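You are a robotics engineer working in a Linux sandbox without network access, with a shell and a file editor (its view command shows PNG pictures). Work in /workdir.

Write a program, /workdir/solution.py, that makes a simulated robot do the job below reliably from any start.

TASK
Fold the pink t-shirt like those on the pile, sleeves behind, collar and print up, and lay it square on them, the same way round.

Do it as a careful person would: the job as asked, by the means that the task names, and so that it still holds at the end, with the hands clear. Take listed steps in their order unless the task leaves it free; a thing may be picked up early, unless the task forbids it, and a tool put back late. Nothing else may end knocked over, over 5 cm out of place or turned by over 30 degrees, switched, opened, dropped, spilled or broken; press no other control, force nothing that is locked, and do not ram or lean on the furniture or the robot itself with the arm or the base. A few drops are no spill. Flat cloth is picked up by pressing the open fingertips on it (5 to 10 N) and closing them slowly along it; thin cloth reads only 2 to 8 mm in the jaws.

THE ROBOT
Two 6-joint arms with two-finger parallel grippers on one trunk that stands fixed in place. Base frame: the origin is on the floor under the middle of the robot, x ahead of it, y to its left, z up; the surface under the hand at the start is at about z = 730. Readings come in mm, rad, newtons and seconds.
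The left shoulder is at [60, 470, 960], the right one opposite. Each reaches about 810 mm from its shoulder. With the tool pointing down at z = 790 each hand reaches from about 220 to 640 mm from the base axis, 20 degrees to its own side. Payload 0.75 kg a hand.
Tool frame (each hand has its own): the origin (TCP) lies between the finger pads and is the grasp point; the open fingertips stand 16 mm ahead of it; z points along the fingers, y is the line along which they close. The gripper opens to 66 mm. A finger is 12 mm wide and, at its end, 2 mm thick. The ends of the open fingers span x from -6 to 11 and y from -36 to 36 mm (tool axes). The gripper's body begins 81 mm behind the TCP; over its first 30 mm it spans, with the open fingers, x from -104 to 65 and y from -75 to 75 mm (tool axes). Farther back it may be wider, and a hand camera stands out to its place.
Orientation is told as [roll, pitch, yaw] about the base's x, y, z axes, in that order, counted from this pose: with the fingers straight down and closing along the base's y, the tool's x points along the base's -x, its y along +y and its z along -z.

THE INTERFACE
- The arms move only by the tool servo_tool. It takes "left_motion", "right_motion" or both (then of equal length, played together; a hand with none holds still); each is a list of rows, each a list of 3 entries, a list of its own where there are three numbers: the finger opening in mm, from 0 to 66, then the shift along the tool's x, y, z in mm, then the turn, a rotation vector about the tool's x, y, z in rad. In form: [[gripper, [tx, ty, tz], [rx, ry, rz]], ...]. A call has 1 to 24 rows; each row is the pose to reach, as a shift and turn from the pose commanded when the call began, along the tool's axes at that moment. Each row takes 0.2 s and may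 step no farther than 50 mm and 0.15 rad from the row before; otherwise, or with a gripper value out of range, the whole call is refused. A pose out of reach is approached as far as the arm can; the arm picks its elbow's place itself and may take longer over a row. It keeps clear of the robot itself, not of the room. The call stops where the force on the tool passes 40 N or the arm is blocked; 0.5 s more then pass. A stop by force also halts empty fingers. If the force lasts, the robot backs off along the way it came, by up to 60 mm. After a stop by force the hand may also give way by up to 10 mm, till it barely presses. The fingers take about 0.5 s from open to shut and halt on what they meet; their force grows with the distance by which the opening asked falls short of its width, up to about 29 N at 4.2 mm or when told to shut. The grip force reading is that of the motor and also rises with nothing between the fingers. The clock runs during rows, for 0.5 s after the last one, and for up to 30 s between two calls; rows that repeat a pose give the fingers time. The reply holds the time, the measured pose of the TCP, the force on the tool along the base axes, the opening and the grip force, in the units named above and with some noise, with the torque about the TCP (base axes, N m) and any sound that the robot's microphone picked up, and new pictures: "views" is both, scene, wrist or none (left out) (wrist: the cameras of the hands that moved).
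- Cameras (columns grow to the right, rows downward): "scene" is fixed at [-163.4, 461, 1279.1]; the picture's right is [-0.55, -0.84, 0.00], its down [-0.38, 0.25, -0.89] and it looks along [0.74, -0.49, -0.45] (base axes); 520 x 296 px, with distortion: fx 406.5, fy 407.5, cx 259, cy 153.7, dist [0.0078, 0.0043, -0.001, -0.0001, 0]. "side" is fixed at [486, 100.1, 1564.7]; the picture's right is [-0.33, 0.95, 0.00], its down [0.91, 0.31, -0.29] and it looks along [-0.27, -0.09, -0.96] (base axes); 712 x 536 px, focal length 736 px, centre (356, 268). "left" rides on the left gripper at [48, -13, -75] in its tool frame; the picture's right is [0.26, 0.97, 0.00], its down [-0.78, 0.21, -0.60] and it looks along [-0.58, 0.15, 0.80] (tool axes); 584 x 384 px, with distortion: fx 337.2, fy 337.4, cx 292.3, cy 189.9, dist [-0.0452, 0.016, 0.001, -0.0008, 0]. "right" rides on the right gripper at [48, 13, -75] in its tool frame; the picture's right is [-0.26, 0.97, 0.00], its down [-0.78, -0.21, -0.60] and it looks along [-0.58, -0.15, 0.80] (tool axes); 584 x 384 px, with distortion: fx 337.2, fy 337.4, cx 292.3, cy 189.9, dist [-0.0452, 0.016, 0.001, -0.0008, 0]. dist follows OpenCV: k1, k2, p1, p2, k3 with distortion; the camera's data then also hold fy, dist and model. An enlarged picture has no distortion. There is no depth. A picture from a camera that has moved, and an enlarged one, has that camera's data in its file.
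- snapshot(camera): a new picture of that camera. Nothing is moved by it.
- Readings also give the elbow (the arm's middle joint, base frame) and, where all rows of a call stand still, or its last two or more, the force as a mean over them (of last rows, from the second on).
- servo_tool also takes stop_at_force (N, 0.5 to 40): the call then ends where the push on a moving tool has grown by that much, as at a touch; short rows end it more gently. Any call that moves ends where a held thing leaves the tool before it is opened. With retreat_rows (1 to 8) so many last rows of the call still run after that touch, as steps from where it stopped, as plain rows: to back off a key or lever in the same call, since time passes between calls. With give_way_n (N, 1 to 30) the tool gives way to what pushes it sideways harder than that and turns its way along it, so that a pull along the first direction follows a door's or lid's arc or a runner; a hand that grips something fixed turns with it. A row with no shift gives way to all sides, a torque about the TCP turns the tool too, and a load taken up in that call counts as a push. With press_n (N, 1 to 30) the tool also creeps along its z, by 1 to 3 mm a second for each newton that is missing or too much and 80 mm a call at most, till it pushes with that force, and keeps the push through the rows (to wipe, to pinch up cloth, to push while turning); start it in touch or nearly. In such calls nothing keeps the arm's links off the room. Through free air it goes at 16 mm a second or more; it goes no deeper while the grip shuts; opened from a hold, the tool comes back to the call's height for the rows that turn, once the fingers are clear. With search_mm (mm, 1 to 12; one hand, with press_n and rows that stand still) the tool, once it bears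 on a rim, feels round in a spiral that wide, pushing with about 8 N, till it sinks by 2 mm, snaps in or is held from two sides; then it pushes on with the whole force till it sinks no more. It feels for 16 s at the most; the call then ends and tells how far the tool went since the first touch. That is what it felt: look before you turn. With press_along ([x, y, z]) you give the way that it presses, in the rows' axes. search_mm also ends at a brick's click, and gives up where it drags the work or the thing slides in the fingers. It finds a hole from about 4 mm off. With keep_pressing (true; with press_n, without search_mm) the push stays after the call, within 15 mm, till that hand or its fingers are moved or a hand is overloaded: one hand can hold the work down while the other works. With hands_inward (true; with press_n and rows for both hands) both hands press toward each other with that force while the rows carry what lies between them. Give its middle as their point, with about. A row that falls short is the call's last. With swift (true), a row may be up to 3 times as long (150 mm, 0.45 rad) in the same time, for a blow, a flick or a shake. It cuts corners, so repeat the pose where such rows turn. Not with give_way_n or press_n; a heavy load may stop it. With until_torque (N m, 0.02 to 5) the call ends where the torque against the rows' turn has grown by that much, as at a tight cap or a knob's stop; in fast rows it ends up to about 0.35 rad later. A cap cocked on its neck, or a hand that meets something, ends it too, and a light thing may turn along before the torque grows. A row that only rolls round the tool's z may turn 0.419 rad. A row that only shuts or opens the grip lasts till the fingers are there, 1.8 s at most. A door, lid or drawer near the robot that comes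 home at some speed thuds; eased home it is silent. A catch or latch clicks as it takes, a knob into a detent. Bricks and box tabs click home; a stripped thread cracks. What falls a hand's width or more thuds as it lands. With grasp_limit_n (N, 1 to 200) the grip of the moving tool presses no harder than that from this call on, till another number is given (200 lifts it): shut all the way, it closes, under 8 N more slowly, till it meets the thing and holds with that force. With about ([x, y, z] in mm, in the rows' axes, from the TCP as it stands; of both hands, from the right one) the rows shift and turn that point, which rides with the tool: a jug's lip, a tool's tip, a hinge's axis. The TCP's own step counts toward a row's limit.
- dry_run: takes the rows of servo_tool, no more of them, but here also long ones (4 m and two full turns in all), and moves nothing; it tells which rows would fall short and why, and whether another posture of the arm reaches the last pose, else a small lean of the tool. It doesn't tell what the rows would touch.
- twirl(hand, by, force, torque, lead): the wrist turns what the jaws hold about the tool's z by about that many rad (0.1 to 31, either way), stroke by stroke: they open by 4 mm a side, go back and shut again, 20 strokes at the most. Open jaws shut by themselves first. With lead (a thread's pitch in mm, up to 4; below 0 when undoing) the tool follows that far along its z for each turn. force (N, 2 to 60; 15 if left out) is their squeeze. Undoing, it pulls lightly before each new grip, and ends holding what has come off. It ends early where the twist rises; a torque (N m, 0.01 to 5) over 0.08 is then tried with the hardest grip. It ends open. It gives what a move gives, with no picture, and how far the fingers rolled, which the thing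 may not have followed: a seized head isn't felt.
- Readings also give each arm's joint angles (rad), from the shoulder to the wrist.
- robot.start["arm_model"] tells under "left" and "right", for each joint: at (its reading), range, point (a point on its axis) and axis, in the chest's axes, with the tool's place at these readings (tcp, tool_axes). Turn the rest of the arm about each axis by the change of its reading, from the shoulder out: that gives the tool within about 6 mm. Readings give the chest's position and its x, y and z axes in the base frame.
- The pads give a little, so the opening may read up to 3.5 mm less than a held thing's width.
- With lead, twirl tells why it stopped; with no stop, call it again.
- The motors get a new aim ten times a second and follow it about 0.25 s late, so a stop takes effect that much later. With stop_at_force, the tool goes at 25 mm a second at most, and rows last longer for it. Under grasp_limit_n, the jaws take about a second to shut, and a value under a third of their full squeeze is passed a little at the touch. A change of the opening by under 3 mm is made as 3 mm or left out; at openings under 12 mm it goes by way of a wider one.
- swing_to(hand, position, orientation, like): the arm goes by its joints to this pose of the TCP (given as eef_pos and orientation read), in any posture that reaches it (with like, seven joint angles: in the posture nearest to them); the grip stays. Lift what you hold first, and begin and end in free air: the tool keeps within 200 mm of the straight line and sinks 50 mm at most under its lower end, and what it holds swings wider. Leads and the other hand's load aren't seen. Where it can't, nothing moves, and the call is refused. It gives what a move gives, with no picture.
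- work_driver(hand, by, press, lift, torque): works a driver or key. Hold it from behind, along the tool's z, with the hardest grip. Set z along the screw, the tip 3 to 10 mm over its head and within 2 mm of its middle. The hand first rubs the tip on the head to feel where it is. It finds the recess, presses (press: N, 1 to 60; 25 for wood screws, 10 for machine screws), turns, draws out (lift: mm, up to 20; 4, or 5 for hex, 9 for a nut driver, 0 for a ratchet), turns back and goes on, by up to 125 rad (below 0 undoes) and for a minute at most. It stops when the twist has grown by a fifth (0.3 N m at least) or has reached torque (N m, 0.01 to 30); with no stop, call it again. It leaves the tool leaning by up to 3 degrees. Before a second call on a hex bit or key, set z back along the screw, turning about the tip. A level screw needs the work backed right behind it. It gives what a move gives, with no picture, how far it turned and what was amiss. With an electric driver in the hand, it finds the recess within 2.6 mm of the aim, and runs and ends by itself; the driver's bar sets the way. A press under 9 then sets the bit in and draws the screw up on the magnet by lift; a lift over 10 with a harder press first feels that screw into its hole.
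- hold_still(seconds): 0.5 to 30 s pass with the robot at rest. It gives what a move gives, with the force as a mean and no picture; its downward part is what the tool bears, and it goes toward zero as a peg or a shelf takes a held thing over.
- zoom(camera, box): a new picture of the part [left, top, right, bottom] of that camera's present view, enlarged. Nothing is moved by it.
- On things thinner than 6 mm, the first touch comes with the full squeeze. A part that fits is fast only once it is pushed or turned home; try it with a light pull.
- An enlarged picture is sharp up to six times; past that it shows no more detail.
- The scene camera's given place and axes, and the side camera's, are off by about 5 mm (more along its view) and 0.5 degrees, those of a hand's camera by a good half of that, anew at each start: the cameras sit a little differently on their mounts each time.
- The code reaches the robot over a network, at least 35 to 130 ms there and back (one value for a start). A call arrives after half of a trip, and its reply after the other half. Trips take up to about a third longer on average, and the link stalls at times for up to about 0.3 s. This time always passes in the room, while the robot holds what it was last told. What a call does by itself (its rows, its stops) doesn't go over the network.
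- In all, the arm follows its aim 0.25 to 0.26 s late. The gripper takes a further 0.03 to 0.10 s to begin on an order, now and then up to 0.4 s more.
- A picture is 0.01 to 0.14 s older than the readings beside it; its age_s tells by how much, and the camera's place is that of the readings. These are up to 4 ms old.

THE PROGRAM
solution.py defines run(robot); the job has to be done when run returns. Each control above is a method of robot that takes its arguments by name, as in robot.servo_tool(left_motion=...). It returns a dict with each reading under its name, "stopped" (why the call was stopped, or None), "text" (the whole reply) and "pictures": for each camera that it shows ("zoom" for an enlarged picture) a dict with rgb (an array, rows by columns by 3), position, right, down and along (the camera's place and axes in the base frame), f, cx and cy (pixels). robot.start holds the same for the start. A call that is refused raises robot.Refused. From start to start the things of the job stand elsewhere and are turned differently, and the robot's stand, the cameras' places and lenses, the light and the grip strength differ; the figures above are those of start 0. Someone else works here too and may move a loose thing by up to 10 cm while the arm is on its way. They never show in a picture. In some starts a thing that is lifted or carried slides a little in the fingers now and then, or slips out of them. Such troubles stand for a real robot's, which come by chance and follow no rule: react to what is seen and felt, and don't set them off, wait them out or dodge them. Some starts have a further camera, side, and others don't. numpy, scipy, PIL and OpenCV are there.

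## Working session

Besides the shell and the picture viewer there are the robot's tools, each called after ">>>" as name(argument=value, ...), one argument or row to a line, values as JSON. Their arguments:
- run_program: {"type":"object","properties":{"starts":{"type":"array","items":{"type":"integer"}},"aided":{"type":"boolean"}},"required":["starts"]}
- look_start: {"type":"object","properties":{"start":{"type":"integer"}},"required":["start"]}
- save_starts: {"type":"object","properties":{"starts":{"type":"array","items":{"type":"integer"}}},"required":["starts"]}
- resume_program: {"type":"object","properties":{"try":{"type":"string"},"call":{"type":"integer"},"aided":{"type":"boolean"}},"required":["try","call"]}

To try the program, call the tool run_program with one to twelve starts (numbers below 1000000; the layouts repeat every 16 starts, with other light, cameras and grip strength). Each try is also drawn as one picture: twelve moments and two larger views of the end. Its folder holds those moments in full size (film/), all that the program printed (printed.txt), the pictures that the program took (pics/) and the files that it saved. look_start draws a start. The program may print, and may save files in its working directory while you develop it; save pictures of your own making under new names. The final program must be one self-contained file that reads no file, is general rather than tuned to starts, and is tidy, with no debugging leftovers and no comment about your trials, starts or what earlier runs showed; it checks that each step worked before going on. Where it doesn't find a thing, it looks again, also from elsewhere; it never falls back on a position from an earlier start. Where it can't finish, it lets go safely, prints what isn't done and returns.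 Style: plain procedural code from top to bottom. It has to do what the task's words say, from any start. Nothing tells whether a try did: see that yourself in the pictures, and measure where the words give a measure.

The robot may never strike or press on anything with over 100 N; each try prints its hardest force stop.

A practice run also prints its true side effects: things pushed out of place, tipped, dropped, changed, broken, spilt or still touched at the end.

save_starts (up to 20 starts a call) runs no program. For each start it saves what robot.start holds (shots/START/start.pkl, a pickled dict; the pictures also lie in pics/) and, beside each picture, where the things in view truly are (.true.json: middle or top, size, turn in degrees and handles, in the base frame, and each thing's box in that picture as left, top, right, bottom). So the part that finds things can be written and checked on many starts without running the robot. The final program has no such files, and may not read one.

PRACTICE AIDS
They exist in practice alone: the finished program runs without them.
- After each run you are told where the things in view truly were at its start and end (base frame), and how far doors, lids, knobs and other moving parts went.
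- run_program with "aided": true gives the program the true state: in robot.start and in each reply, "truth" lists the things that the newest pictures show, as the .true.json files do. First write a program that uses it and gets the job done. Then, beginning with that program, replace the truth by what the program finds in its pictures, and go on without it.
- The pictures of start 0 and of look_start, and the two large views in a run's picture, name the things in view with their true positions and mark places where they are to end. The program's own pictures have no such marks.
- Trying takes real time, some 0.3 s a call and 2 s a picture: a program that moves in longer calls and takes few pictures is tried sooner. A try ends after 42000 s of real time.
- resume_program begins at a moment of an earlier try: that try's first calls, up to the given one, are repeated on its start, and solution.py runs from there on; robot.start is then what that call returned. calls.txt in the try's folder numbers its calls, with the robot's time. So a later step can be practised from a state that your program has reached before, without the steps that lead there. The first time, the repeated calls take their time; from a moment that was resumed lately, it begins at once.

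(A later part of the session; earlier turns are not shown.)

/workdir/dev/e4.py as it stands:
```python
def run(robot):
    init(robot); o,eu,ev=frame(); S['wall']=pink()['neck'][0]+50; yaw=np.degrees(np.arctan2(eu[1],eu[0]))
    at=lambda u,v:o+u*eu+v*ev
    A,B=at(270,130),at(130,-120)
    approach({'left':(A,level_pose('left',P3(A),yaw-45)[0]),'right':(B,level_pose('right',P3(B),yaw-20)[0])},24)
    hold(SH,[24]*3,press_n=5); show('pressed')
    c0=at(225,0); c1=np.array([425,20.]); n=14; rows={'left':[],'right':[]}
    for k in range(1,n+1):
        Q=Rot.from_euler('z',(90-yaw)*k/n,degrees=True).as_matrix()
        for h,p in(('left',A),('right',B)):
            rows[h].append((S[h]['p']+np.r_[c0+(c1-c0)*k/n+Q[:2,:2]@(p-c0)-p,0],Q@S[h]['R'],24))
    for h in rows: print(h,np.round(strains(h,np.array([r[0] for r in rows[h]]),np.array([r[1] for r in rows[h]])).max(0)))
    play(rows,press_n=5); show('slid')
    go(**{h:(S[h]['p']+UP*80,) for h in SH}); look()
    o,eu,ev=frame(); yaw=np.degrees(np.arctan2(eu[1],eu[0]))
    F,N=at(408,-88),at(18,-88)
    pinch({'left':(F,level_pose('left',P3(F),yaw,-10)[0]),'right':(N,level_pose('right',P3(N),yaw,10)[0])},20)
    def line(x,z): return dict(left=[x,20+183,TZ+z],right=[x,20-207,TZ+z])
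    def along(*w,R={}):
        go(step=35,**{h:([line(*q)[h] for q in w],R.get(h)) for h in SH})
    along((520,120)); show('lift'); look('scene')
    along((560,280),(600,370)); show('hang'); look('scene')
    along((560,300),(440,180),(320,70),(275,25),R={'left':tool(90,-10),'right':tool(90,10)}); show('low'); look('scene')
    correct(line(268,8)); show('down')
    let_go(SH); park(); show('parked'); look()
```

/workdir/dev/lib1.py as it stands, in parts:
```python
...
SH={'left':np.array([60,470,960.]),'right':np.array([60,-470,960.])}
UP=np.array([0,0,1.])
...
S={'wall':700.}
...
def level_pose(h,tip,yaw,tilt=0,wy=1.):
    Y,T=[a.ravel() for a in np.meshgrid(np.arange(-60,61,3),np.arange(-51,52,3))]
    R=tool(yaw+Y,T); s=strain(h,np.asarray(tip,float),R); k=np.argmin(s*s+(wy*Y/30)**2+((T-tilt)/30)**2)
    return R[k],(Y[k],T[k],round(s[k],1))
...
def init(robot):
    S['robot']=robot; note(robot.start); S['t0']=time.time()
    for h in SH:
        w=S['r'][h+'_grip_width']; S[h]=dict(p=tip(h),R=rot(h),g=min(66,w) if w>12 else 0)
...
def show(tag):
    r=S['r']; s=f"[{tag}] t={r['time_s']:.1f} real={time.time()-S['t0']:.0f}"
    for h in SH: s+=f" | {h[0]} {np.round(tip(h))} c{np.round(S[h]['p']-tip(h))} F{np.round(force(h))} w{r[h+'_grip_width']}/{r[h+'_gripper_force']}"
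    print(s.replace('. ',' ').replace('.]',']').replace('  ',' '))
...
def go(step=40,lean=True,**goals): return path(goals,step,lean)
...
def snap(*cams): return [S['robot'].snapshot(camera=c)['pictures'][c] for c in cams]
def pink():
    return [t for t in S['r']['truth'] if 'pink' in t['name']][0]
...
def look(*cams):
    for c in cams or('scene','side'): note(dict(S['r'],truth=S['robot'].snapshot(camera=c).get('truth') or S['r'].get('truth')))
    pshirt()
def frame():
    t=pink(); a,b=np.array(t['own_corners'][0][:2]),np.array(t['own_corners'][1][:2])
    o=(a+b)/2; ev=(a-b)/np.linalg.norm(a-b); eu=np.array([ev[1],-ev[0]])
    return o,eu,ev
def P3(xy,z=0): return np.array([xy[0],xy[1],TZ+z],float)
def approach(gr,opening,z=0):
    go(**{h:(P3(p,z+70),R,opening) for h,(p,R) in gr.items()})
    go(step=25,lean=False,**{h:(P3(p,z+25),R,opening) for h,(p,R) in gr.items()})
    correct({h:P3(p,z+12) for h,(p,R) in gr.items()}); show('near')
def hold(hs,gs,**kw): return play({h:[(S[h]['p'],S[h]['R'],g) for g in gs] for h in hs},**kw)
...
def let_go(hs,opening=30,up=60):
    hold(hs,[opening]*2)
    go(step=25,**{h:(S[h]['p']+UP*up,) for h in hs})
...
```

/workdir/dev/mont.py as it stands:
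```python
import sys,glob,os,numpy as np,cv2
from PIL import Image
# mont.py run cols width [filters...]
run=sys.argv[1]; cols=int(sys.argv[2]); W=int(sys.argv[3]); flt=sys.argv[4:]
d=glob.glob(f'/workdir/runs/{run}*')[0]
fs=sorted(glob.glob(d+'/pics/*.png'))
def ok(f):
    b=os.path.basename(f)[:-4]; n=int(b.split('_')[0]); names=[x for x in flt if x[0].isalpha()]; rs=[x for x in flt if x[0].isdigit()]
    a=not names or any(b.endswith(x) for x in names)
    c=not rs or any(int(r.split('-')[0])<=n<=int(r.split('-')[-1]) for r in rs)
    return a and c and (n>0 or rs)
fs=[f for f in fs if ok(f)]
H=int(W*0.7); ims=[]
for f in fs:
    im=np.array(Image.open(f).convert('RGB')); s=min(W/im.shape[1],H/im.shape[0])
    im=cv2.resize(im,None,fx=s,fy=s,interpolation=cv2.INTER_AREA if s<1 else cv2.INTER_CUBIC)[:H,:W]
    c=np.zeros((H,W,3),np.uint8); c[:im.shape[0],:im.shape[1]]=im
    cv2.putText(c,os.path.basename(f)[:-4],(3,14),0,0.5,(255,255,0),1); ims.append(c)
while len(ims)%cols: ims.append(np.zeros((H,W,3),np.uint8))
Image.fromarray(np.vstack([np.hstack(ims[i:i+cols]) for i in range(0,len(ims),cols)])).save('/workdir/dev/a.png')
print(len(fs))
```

```bash
ls /workdir/runs
```

```text
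003_start2
004_start2
004_start3
005_start9
006_start14
006_start2
006_start3
006_start4
```

```bash
cd /workdir/dev; ls -l --time-style=full-iso ../runs/006*/printed.txt ../runs/006*/film.png | awk '{print $7,$9}'; sed -i 's/at(130,-120)/at(100,-45)/; s/c1=np.array(\[425,20.\])/c1=np.array([410,20.])/; s/(90-yaw)\*k/(96-yaw)*k/' e4.py; cat lib1.py e4.py > ../solution.py
```

```text
00:00:00.000000000 ../runs/006_start14/film.png
18:17:26.463271195 ../runs/006_start14/printed.txt
00:00:00.000000000 ../runs/006_start2/film.png
18:17:47.277100530 ../runs/006_start2/printed.txt
00:00:00.000000000 ../runs/006_start3/film.png
18:17:39.414023683 ../runs/006_start3/printed.txt
00:00:00.000000000 ../runs/006_start4/film.png
18:17:40.267213204 ../runs/006_start4/printed.txt
```

>>> run_program(
  starts=[2,14],
  aided=true,
)

```text
start 2: the program ran to its end; ended at 31 s after 24 calls; force stops 0; side effects: none; picture: runs/007_start2/film.png
truly, at the start (base frame, mm): stencilled pink t-shirt middle [446.0, -35.0, 732.0], its own corners (two of the hem, then the upper outer ends) [[213.0, 130.0, 732.0], [216.0, -203.0, 732.0], [563.0, -286.0, 733.0], [559.0, 218.0, 733.0]], the middle of its top edge [649.0, -33.0, 732.0], 100% lying open; folded green t-shirt middle [422.0, -545.0, 761.0], turned -60.0 degrees; folded yellow t-shirt middle [428.0, -540.0, 740.0], turned -62.0 degrees
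truly, at the end (base frame, mm): stencilled pink t-shirt middle [463.0, -159.0, 743.0], its own corners (two of the hem, then the upper outer ends) [[497.0, -160.0, 757.0], [337.0, -168.0, 745.0], [628.0, -170.0, 731.0], [275.0, -153.0, 731.0]], the middle of its top edge [503.0, -17.0, 732.0], 46% lying open; folded green t-shirt middle [422.0, -545.0, 761.0], turned -60.0 degrees; folded yellow t-shirt middle [428.0, -540.0, 740.0], turned -62.0 degrees
[near] t=3.9 real=6 | l [483 95 743] c[-2 4 -5] F[ 1 -2 3] w24.2/0.1 | r [316 -80 742] c[-6 -1 -6] F[0 1 2] w23.5/0.1
[pressed] t=5.0 real=18 | l [483 95 734] c[-2 4 -7] F[0 1 3] w24.2/0.0 | r [315 -81 733] c[-5 -0 -7] F[-0 -2 3] w23.5/0.0
left [0. 0. 0. 0. 0. 0. 0. 0. 0.]
right [0. 0. 0. 0. 0. 0. 0. 0. 0.]
[slid] t=8.4 real=88 | l [284 55 730] c[-10 -1 -7] F[-2 6 9] w24.2/0.2 | r [463 -96 732] c[ 0 -3 -7] F[-7 -6 7] w23.5/0.1
    TRUE {'centre': [414, 26, 732], 'top_z': 739, 'own_corners': [[260, -209, 732], [586, -191, 732], [663, 138, 732], [160, 132, 732]], 'lies_open': 1.0, 'neck': [410, 224, 732]}
[near] t=13.7 real=118 | l [489 208 744] c[-2 9 -5] F[ 1 -1 2] w20.2/0.1 | r [ 510 -175 743] c[-3 -5 -7] F[1 2 3] w19.5/0.1
[shut] t=16.5 real=158 | l [489 208 730] c[-2 7 -8] F[-4 2 8] w0.0/24.3 | r [ 511 -175 735] c[-4 -4 -8] F[-4 -2 8] w1.1/24.8
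[lift] t=18.1 real=182 | l [514 200 836] c[ 6 3 14] F[ 0 -0 -3] w0.0/24.2 | r [ 512 -183 830] c[ 8 -4 20] F[-1 1 -2] w1.0/24.6
    TRUE {'centre': [425, 8, 739], 'top_z': 838, 'own_corners': [[301, -230, 736], [529, -209, 763], [670, 129, 732], [170, 108, 733]], 'lies_open': 0.98, 'neck': [417, 209, 732]}
[hang] t=20.6 real=216 | l [ 604 201 1082] c[-4 2 18] F[ 2 -2 -2] w0.0/24.1 | r [ 605 -185 1081] c[-5 -2 19] F[6 2 0] w1.0/24.6
    TRUE {'centre': [565, -146, 813], 'top_z': 1086, 'own_corners': [[643, -171, 847], [629, -191, 1009], [686, -137, 715], [336, -161, 731]], 'lies_open': 0.45, 'neck': [545, 1, 732]}
[low] t=24.3 real=263 | l [279 198 760] c[-4 5 -5] F[ 1 -2 2] w0.0/24.2 | r [ 284 -184 759] c[-9 -3 -4] F[1 0 2] w0.8/24.0
    TRUE {'centre': [475, -157, 743], 'top_z': 781, 'own_corners': [[510, -158, 758], [349, -174, 761], [644, -166, 731], [288, -152, 731]], 'lies_open': 0.46, 'neck': [515, -14, 732]}
[down] t=25.1 real=278 | l [272 201 739] c[-6 7 -6] F[ 1 -1 3] w0.0/23.9 | r [ 270 -185 738] c[-7 -4 -4] F[1 2 3] w0.8/23.9
[parked] t=30.9 real=317 | l [296 424 943] c[4 6 7] F[ 0 -1 -3] w30.1/0.0 | r [ 300 -427 943] c[-0 -3 7] F[-0 0 -4] w29.8/0.1
    TRUE {'centre': [463, -159, 743], 'top_z': 781, 'own_corners': [[497, -160, 757], [337, -168, 745], [628, -170, 731], [275, -153, 731]], 'lies_open': 0.46, 'neck': [503, -17, 732]}

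start 14: the program ran to its end; ended at 36 s after 24 calls; force stops 0; side effects: none; picture: runs/007_start14/film.png
truly, at the start (base frame, mm): stencilled pink t-shirt middle [449.0, -34.0, 732.0], its own corners (two of the hem, then the upper outer ends) [[225.0, 142.0, 732.0], [211.0, -191.0, 732.0], [553.0, -291.0, 733.0], [574.0, 213.0, 733.0]], the middle of its top edge [652.0, -43.0, 732.0], 100% lying open; folded green t-shirt middle [383.0, -454.0, 761.0], turned -99.0 degrees; folded yellow t-shirt middle [393.0, -457.0, 740.0], turned -101.0 degrees
truly, at the end (base frame, mm): stencilled pink t-shirt middle [429.0, 33.0, 732.0], its own corners (two of the hem, then the upper outer ends) [[275.0, -205.0, 732.0], [600.0, -191.0, 732.0], [670.0, 158.0, 731.0], [182.0, 140.0, 716.0]], the middle of its top edge [426.0, 233.0, 732.0], 100% lying open; folded green t-shirt middle [383.0, -454.0, 761.0], turned -99.0 degrees; folded yellow t-shirt middle [393.0, -457.0, 740.0], turned -101.0 degrees
[near] t=3.8 real=13 | l [494 92 743] c[-1 6 -7] F[ 1 -1 1] w24.1/0.0 | r [318 -73 742] c[-4 -2 -5] F[0 0 2] w24.1/0.1
[pressed] t=5.0 real=27 | l [494 93 734] c[-1 6 -7] F[ 0 -1 1] w24.1/0.1 | r [317 -74 735] c[-4 -1 -7] F[-2 -3 6] w24.1/0.6
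left [0. 0. 0. 0. 0. 0. 0. 0. 0.]
right [0. 0. 0. 0. 0. 0. 0. 0. 0.]
[slid] t=8.4 real=95 | l [286 57 732] c[-10 -1 -7] F[-0 6 7] w23.9/0.1 | r [464 -97 735] c[ 1 -4 -7] F[-6 -5 6] w24.1/0.4
    TRUE {'centre': [419, 28, 732], 'top_z': 738, 'own_corners': [[267, -207, 732], [591, -192, 732], [666, 145, 732], [184, 129, 699]], 'lies_open': 1.0, 'neck': [412, 225, 732]}
[near] t=13.8 real=139 | l [499 210 742] c[-4 5 -6] F[ 1 -1 2] w20.0/0.1 | r [ 516 -175 742] c[-2 -6 -6] F[ 0 -0 2] w20.0/0.1
[shut] t=21.0 real=269 | l [501 208 732] c[-5 5 -8] F[-3 2 9] w0.0/9.5 | r [ 519 -173 736] c[-5 -6 -8] F[-4 -3 8] w0.0/21.3
[lift] t=22.7 real=291 | l [514 201 836] c[ 6 2 14] F[ 1 -1 -4] w0.0/9.1 | r [ 514 -184 832] c[ 6 -3 18] F[ 1 -0 -4] w0.0/21.0
    TRUE {'centre': [429, 33, 732], 'top_z': 739, 'own_corners': [[275, -205, 732], [600, -191, 732], [670, 158, 731], [182, 140, 716]], 'lies_open': 1.0, 'neck': [426, 233, 732]}
[hang] t=25.2 real=297 | l [ 601 203 1081] c[-1 -0 19] F[-0 -0 -2] w0.0/9.4 | r [ 602 -186 1079] c[-2 -1 21] F[ 2 0 -1] w0.0/21.4
    TRUE {'centre': [429, 33, 732], 'top_z': 739, 'own_corners': [[275, -205, 732], [600, -191, 732], [670, 158, 731], [182, 140, 716]], 'lies_open': 1.0, 'neck': [426, 233, 732]}
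[low] t=29.0 real=303 | l [281 201 758] c[-6 2 -3] F[2 0 0] w0.0/8.9 | r [ 280 -181 756] c[-5 -6 -1] F[0 0 2] w0.0/20.7
    TRUE {'centre': [429, 33, 732], 'top_z': 739, 'own_corners': [[275, -205, 732], [600, -191, 732], [670, 158, 731], [182, 140, 716]], 'lies_open': 1.0, 'neck': [426, 233, 732]}
[down] t=29.9 real=309 | l [271 201 739] c[-6 3 -4] F[1 0 2] w0.0/9.4 | r [ 272 -187 739] c[-6 -4 -2] F[ 1 -0 2] w0.0/21.5
[parked] t=35.8 real=344 | l [297 428 944] c[3 2 6] F[-1 -0 -3] w30.0/0.1 | r [ 296 -424 942] c[ 4 -6 8] F[ 0 0 -3] w30.0/0.1
    TRUE {'centre': [429, 33, 732], 'top_z': 739, 'own_corners': [[275, -205, 732], [600, -191, 732], [670, 158, 731], [182, 140, 716]], 'lies_open': 1.0, 'neck': [426, 233, 732]}
```

```bash
cd /workdir; python3 dev/mont.py 007_start14 3 520
```

```text
7
```

View /workdir/dev/a.png

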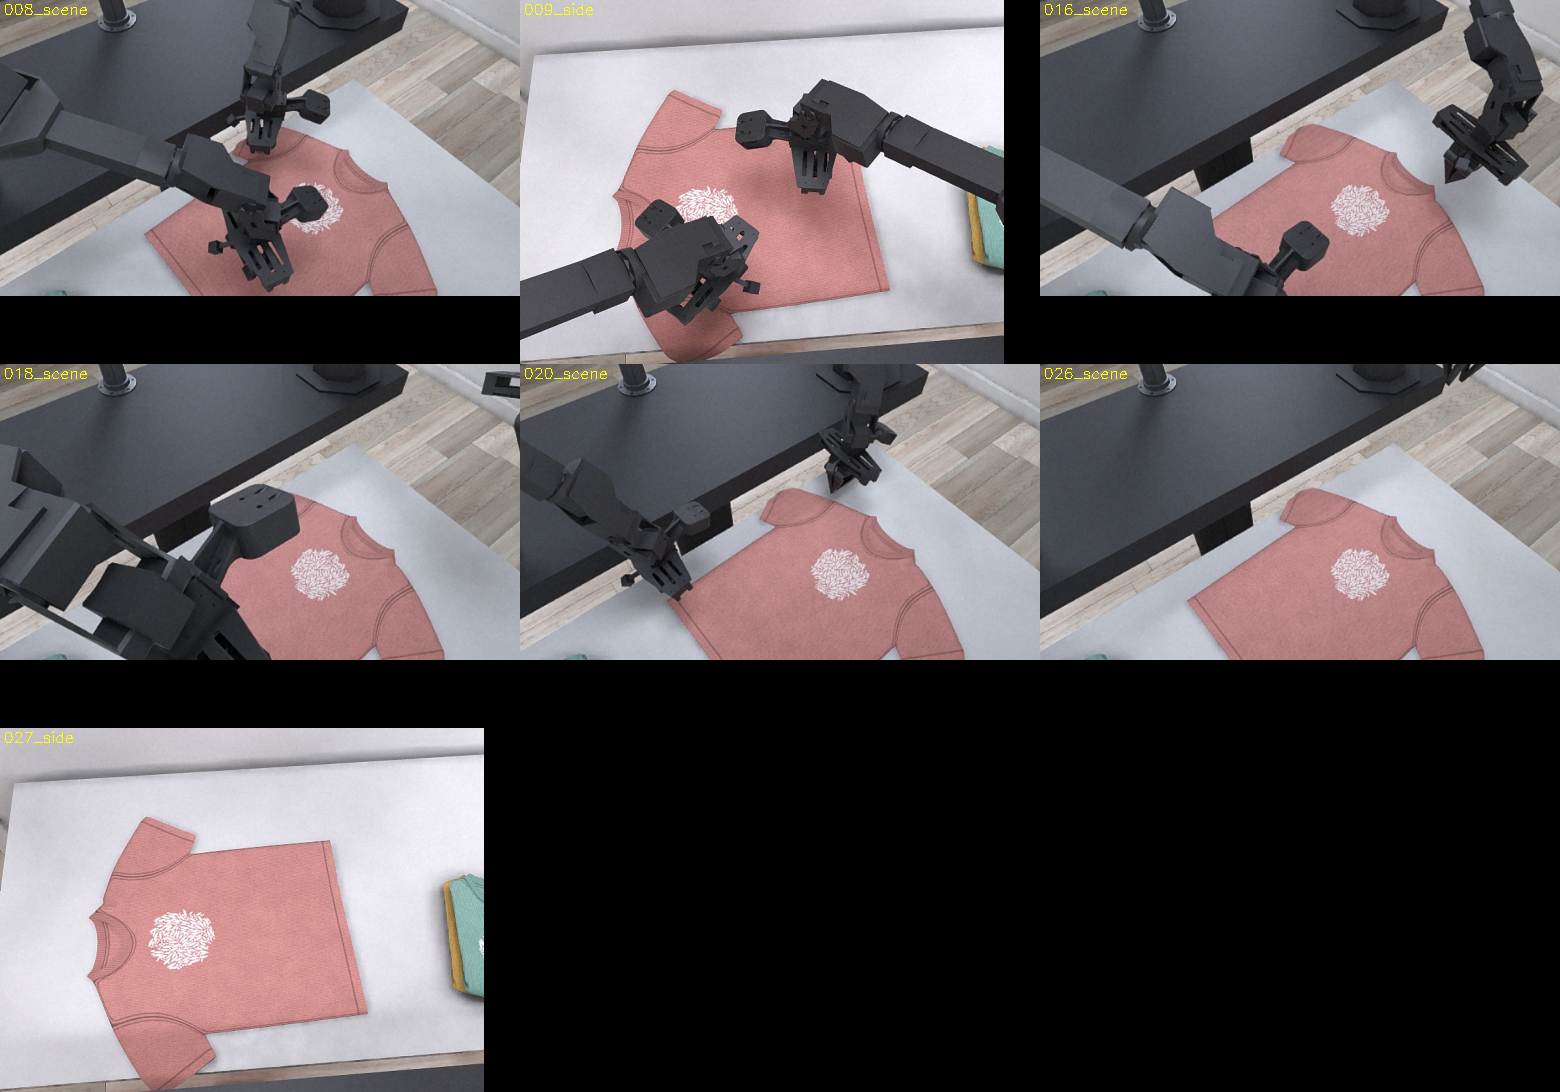

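```bash
cd /workdir/dev; cat >> lib1.py <<'E'
LAY=[(451,90),(463,142),(446,-35),(424,12),(428,103),(497,-88),(465,115),(463,129),(417,-122),(440,121),(424,167),(464,-64),(481,138),(499,-105),(449,-34),(453,50)]
def layout(): return int(np.argmin(np.linalg.norm(np.array(LAY)-pink()['centre'][:2],axis=1)))
E
cat > e5.py <<'E'
def run(robot):
    init(robot); o,eu,ev=frame(); S['wall']=pink()['neck'][0]+50; yaw=np.degrees(np.arctan2(eu[1],eu[0])); L=layout()
    V={0:(26,7,[20,14,0]),1:(32,7,[26,20,14,0]),2:(40,7,[33,26,20,14,0]),3:(32,7,[0]),4:(32,10,[26,20,14,0]),5:(32,4,[26,20,14,0]),6:(50,7,[40,30,20,0]),7:(20,10,[14,0]),11:(26,10,[0]),14:(40,7,[0]),15:(26,7,[22,18,14,10,6,0]),13:(32,7,[28,24,20,16,12,0])}[L]
    print('variant',V); op,pr,gs=V
    for k,(pl,pr_,y) in enumerate((((250,130),(100,-130),0),((110,120),(250,-135),90))):
        o,eu,ev=frame(); at=lambda u,v:o+u*eu+v*ev
        A,B=at(*pl),at(*pr_)
        gr={'left':(A,level_pose('left',P3(A),yaw-y)[0]),'right':(B,level_pose('right',P3(B),yaw+y)[0])}
        approach(gr,op)
        hold(gr,[op]*5,press_n=pr,views='wrist'); show('pressed')
        hold(gr,gs,press_n=pr,views='wrist'); show('shut')
        go(**{h:(S[h]['p']+UP*55,) for h in SH}); show('lifted'); snap('left','right'); look('side')
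        if k==0:
            go(**{h:(S[h]['p']-UP*35,) for h in SH}); let_go(SH,op,50); look('side')
E
cat lib1.py e5.py > ../solution.py
```

```text
(no output)
```

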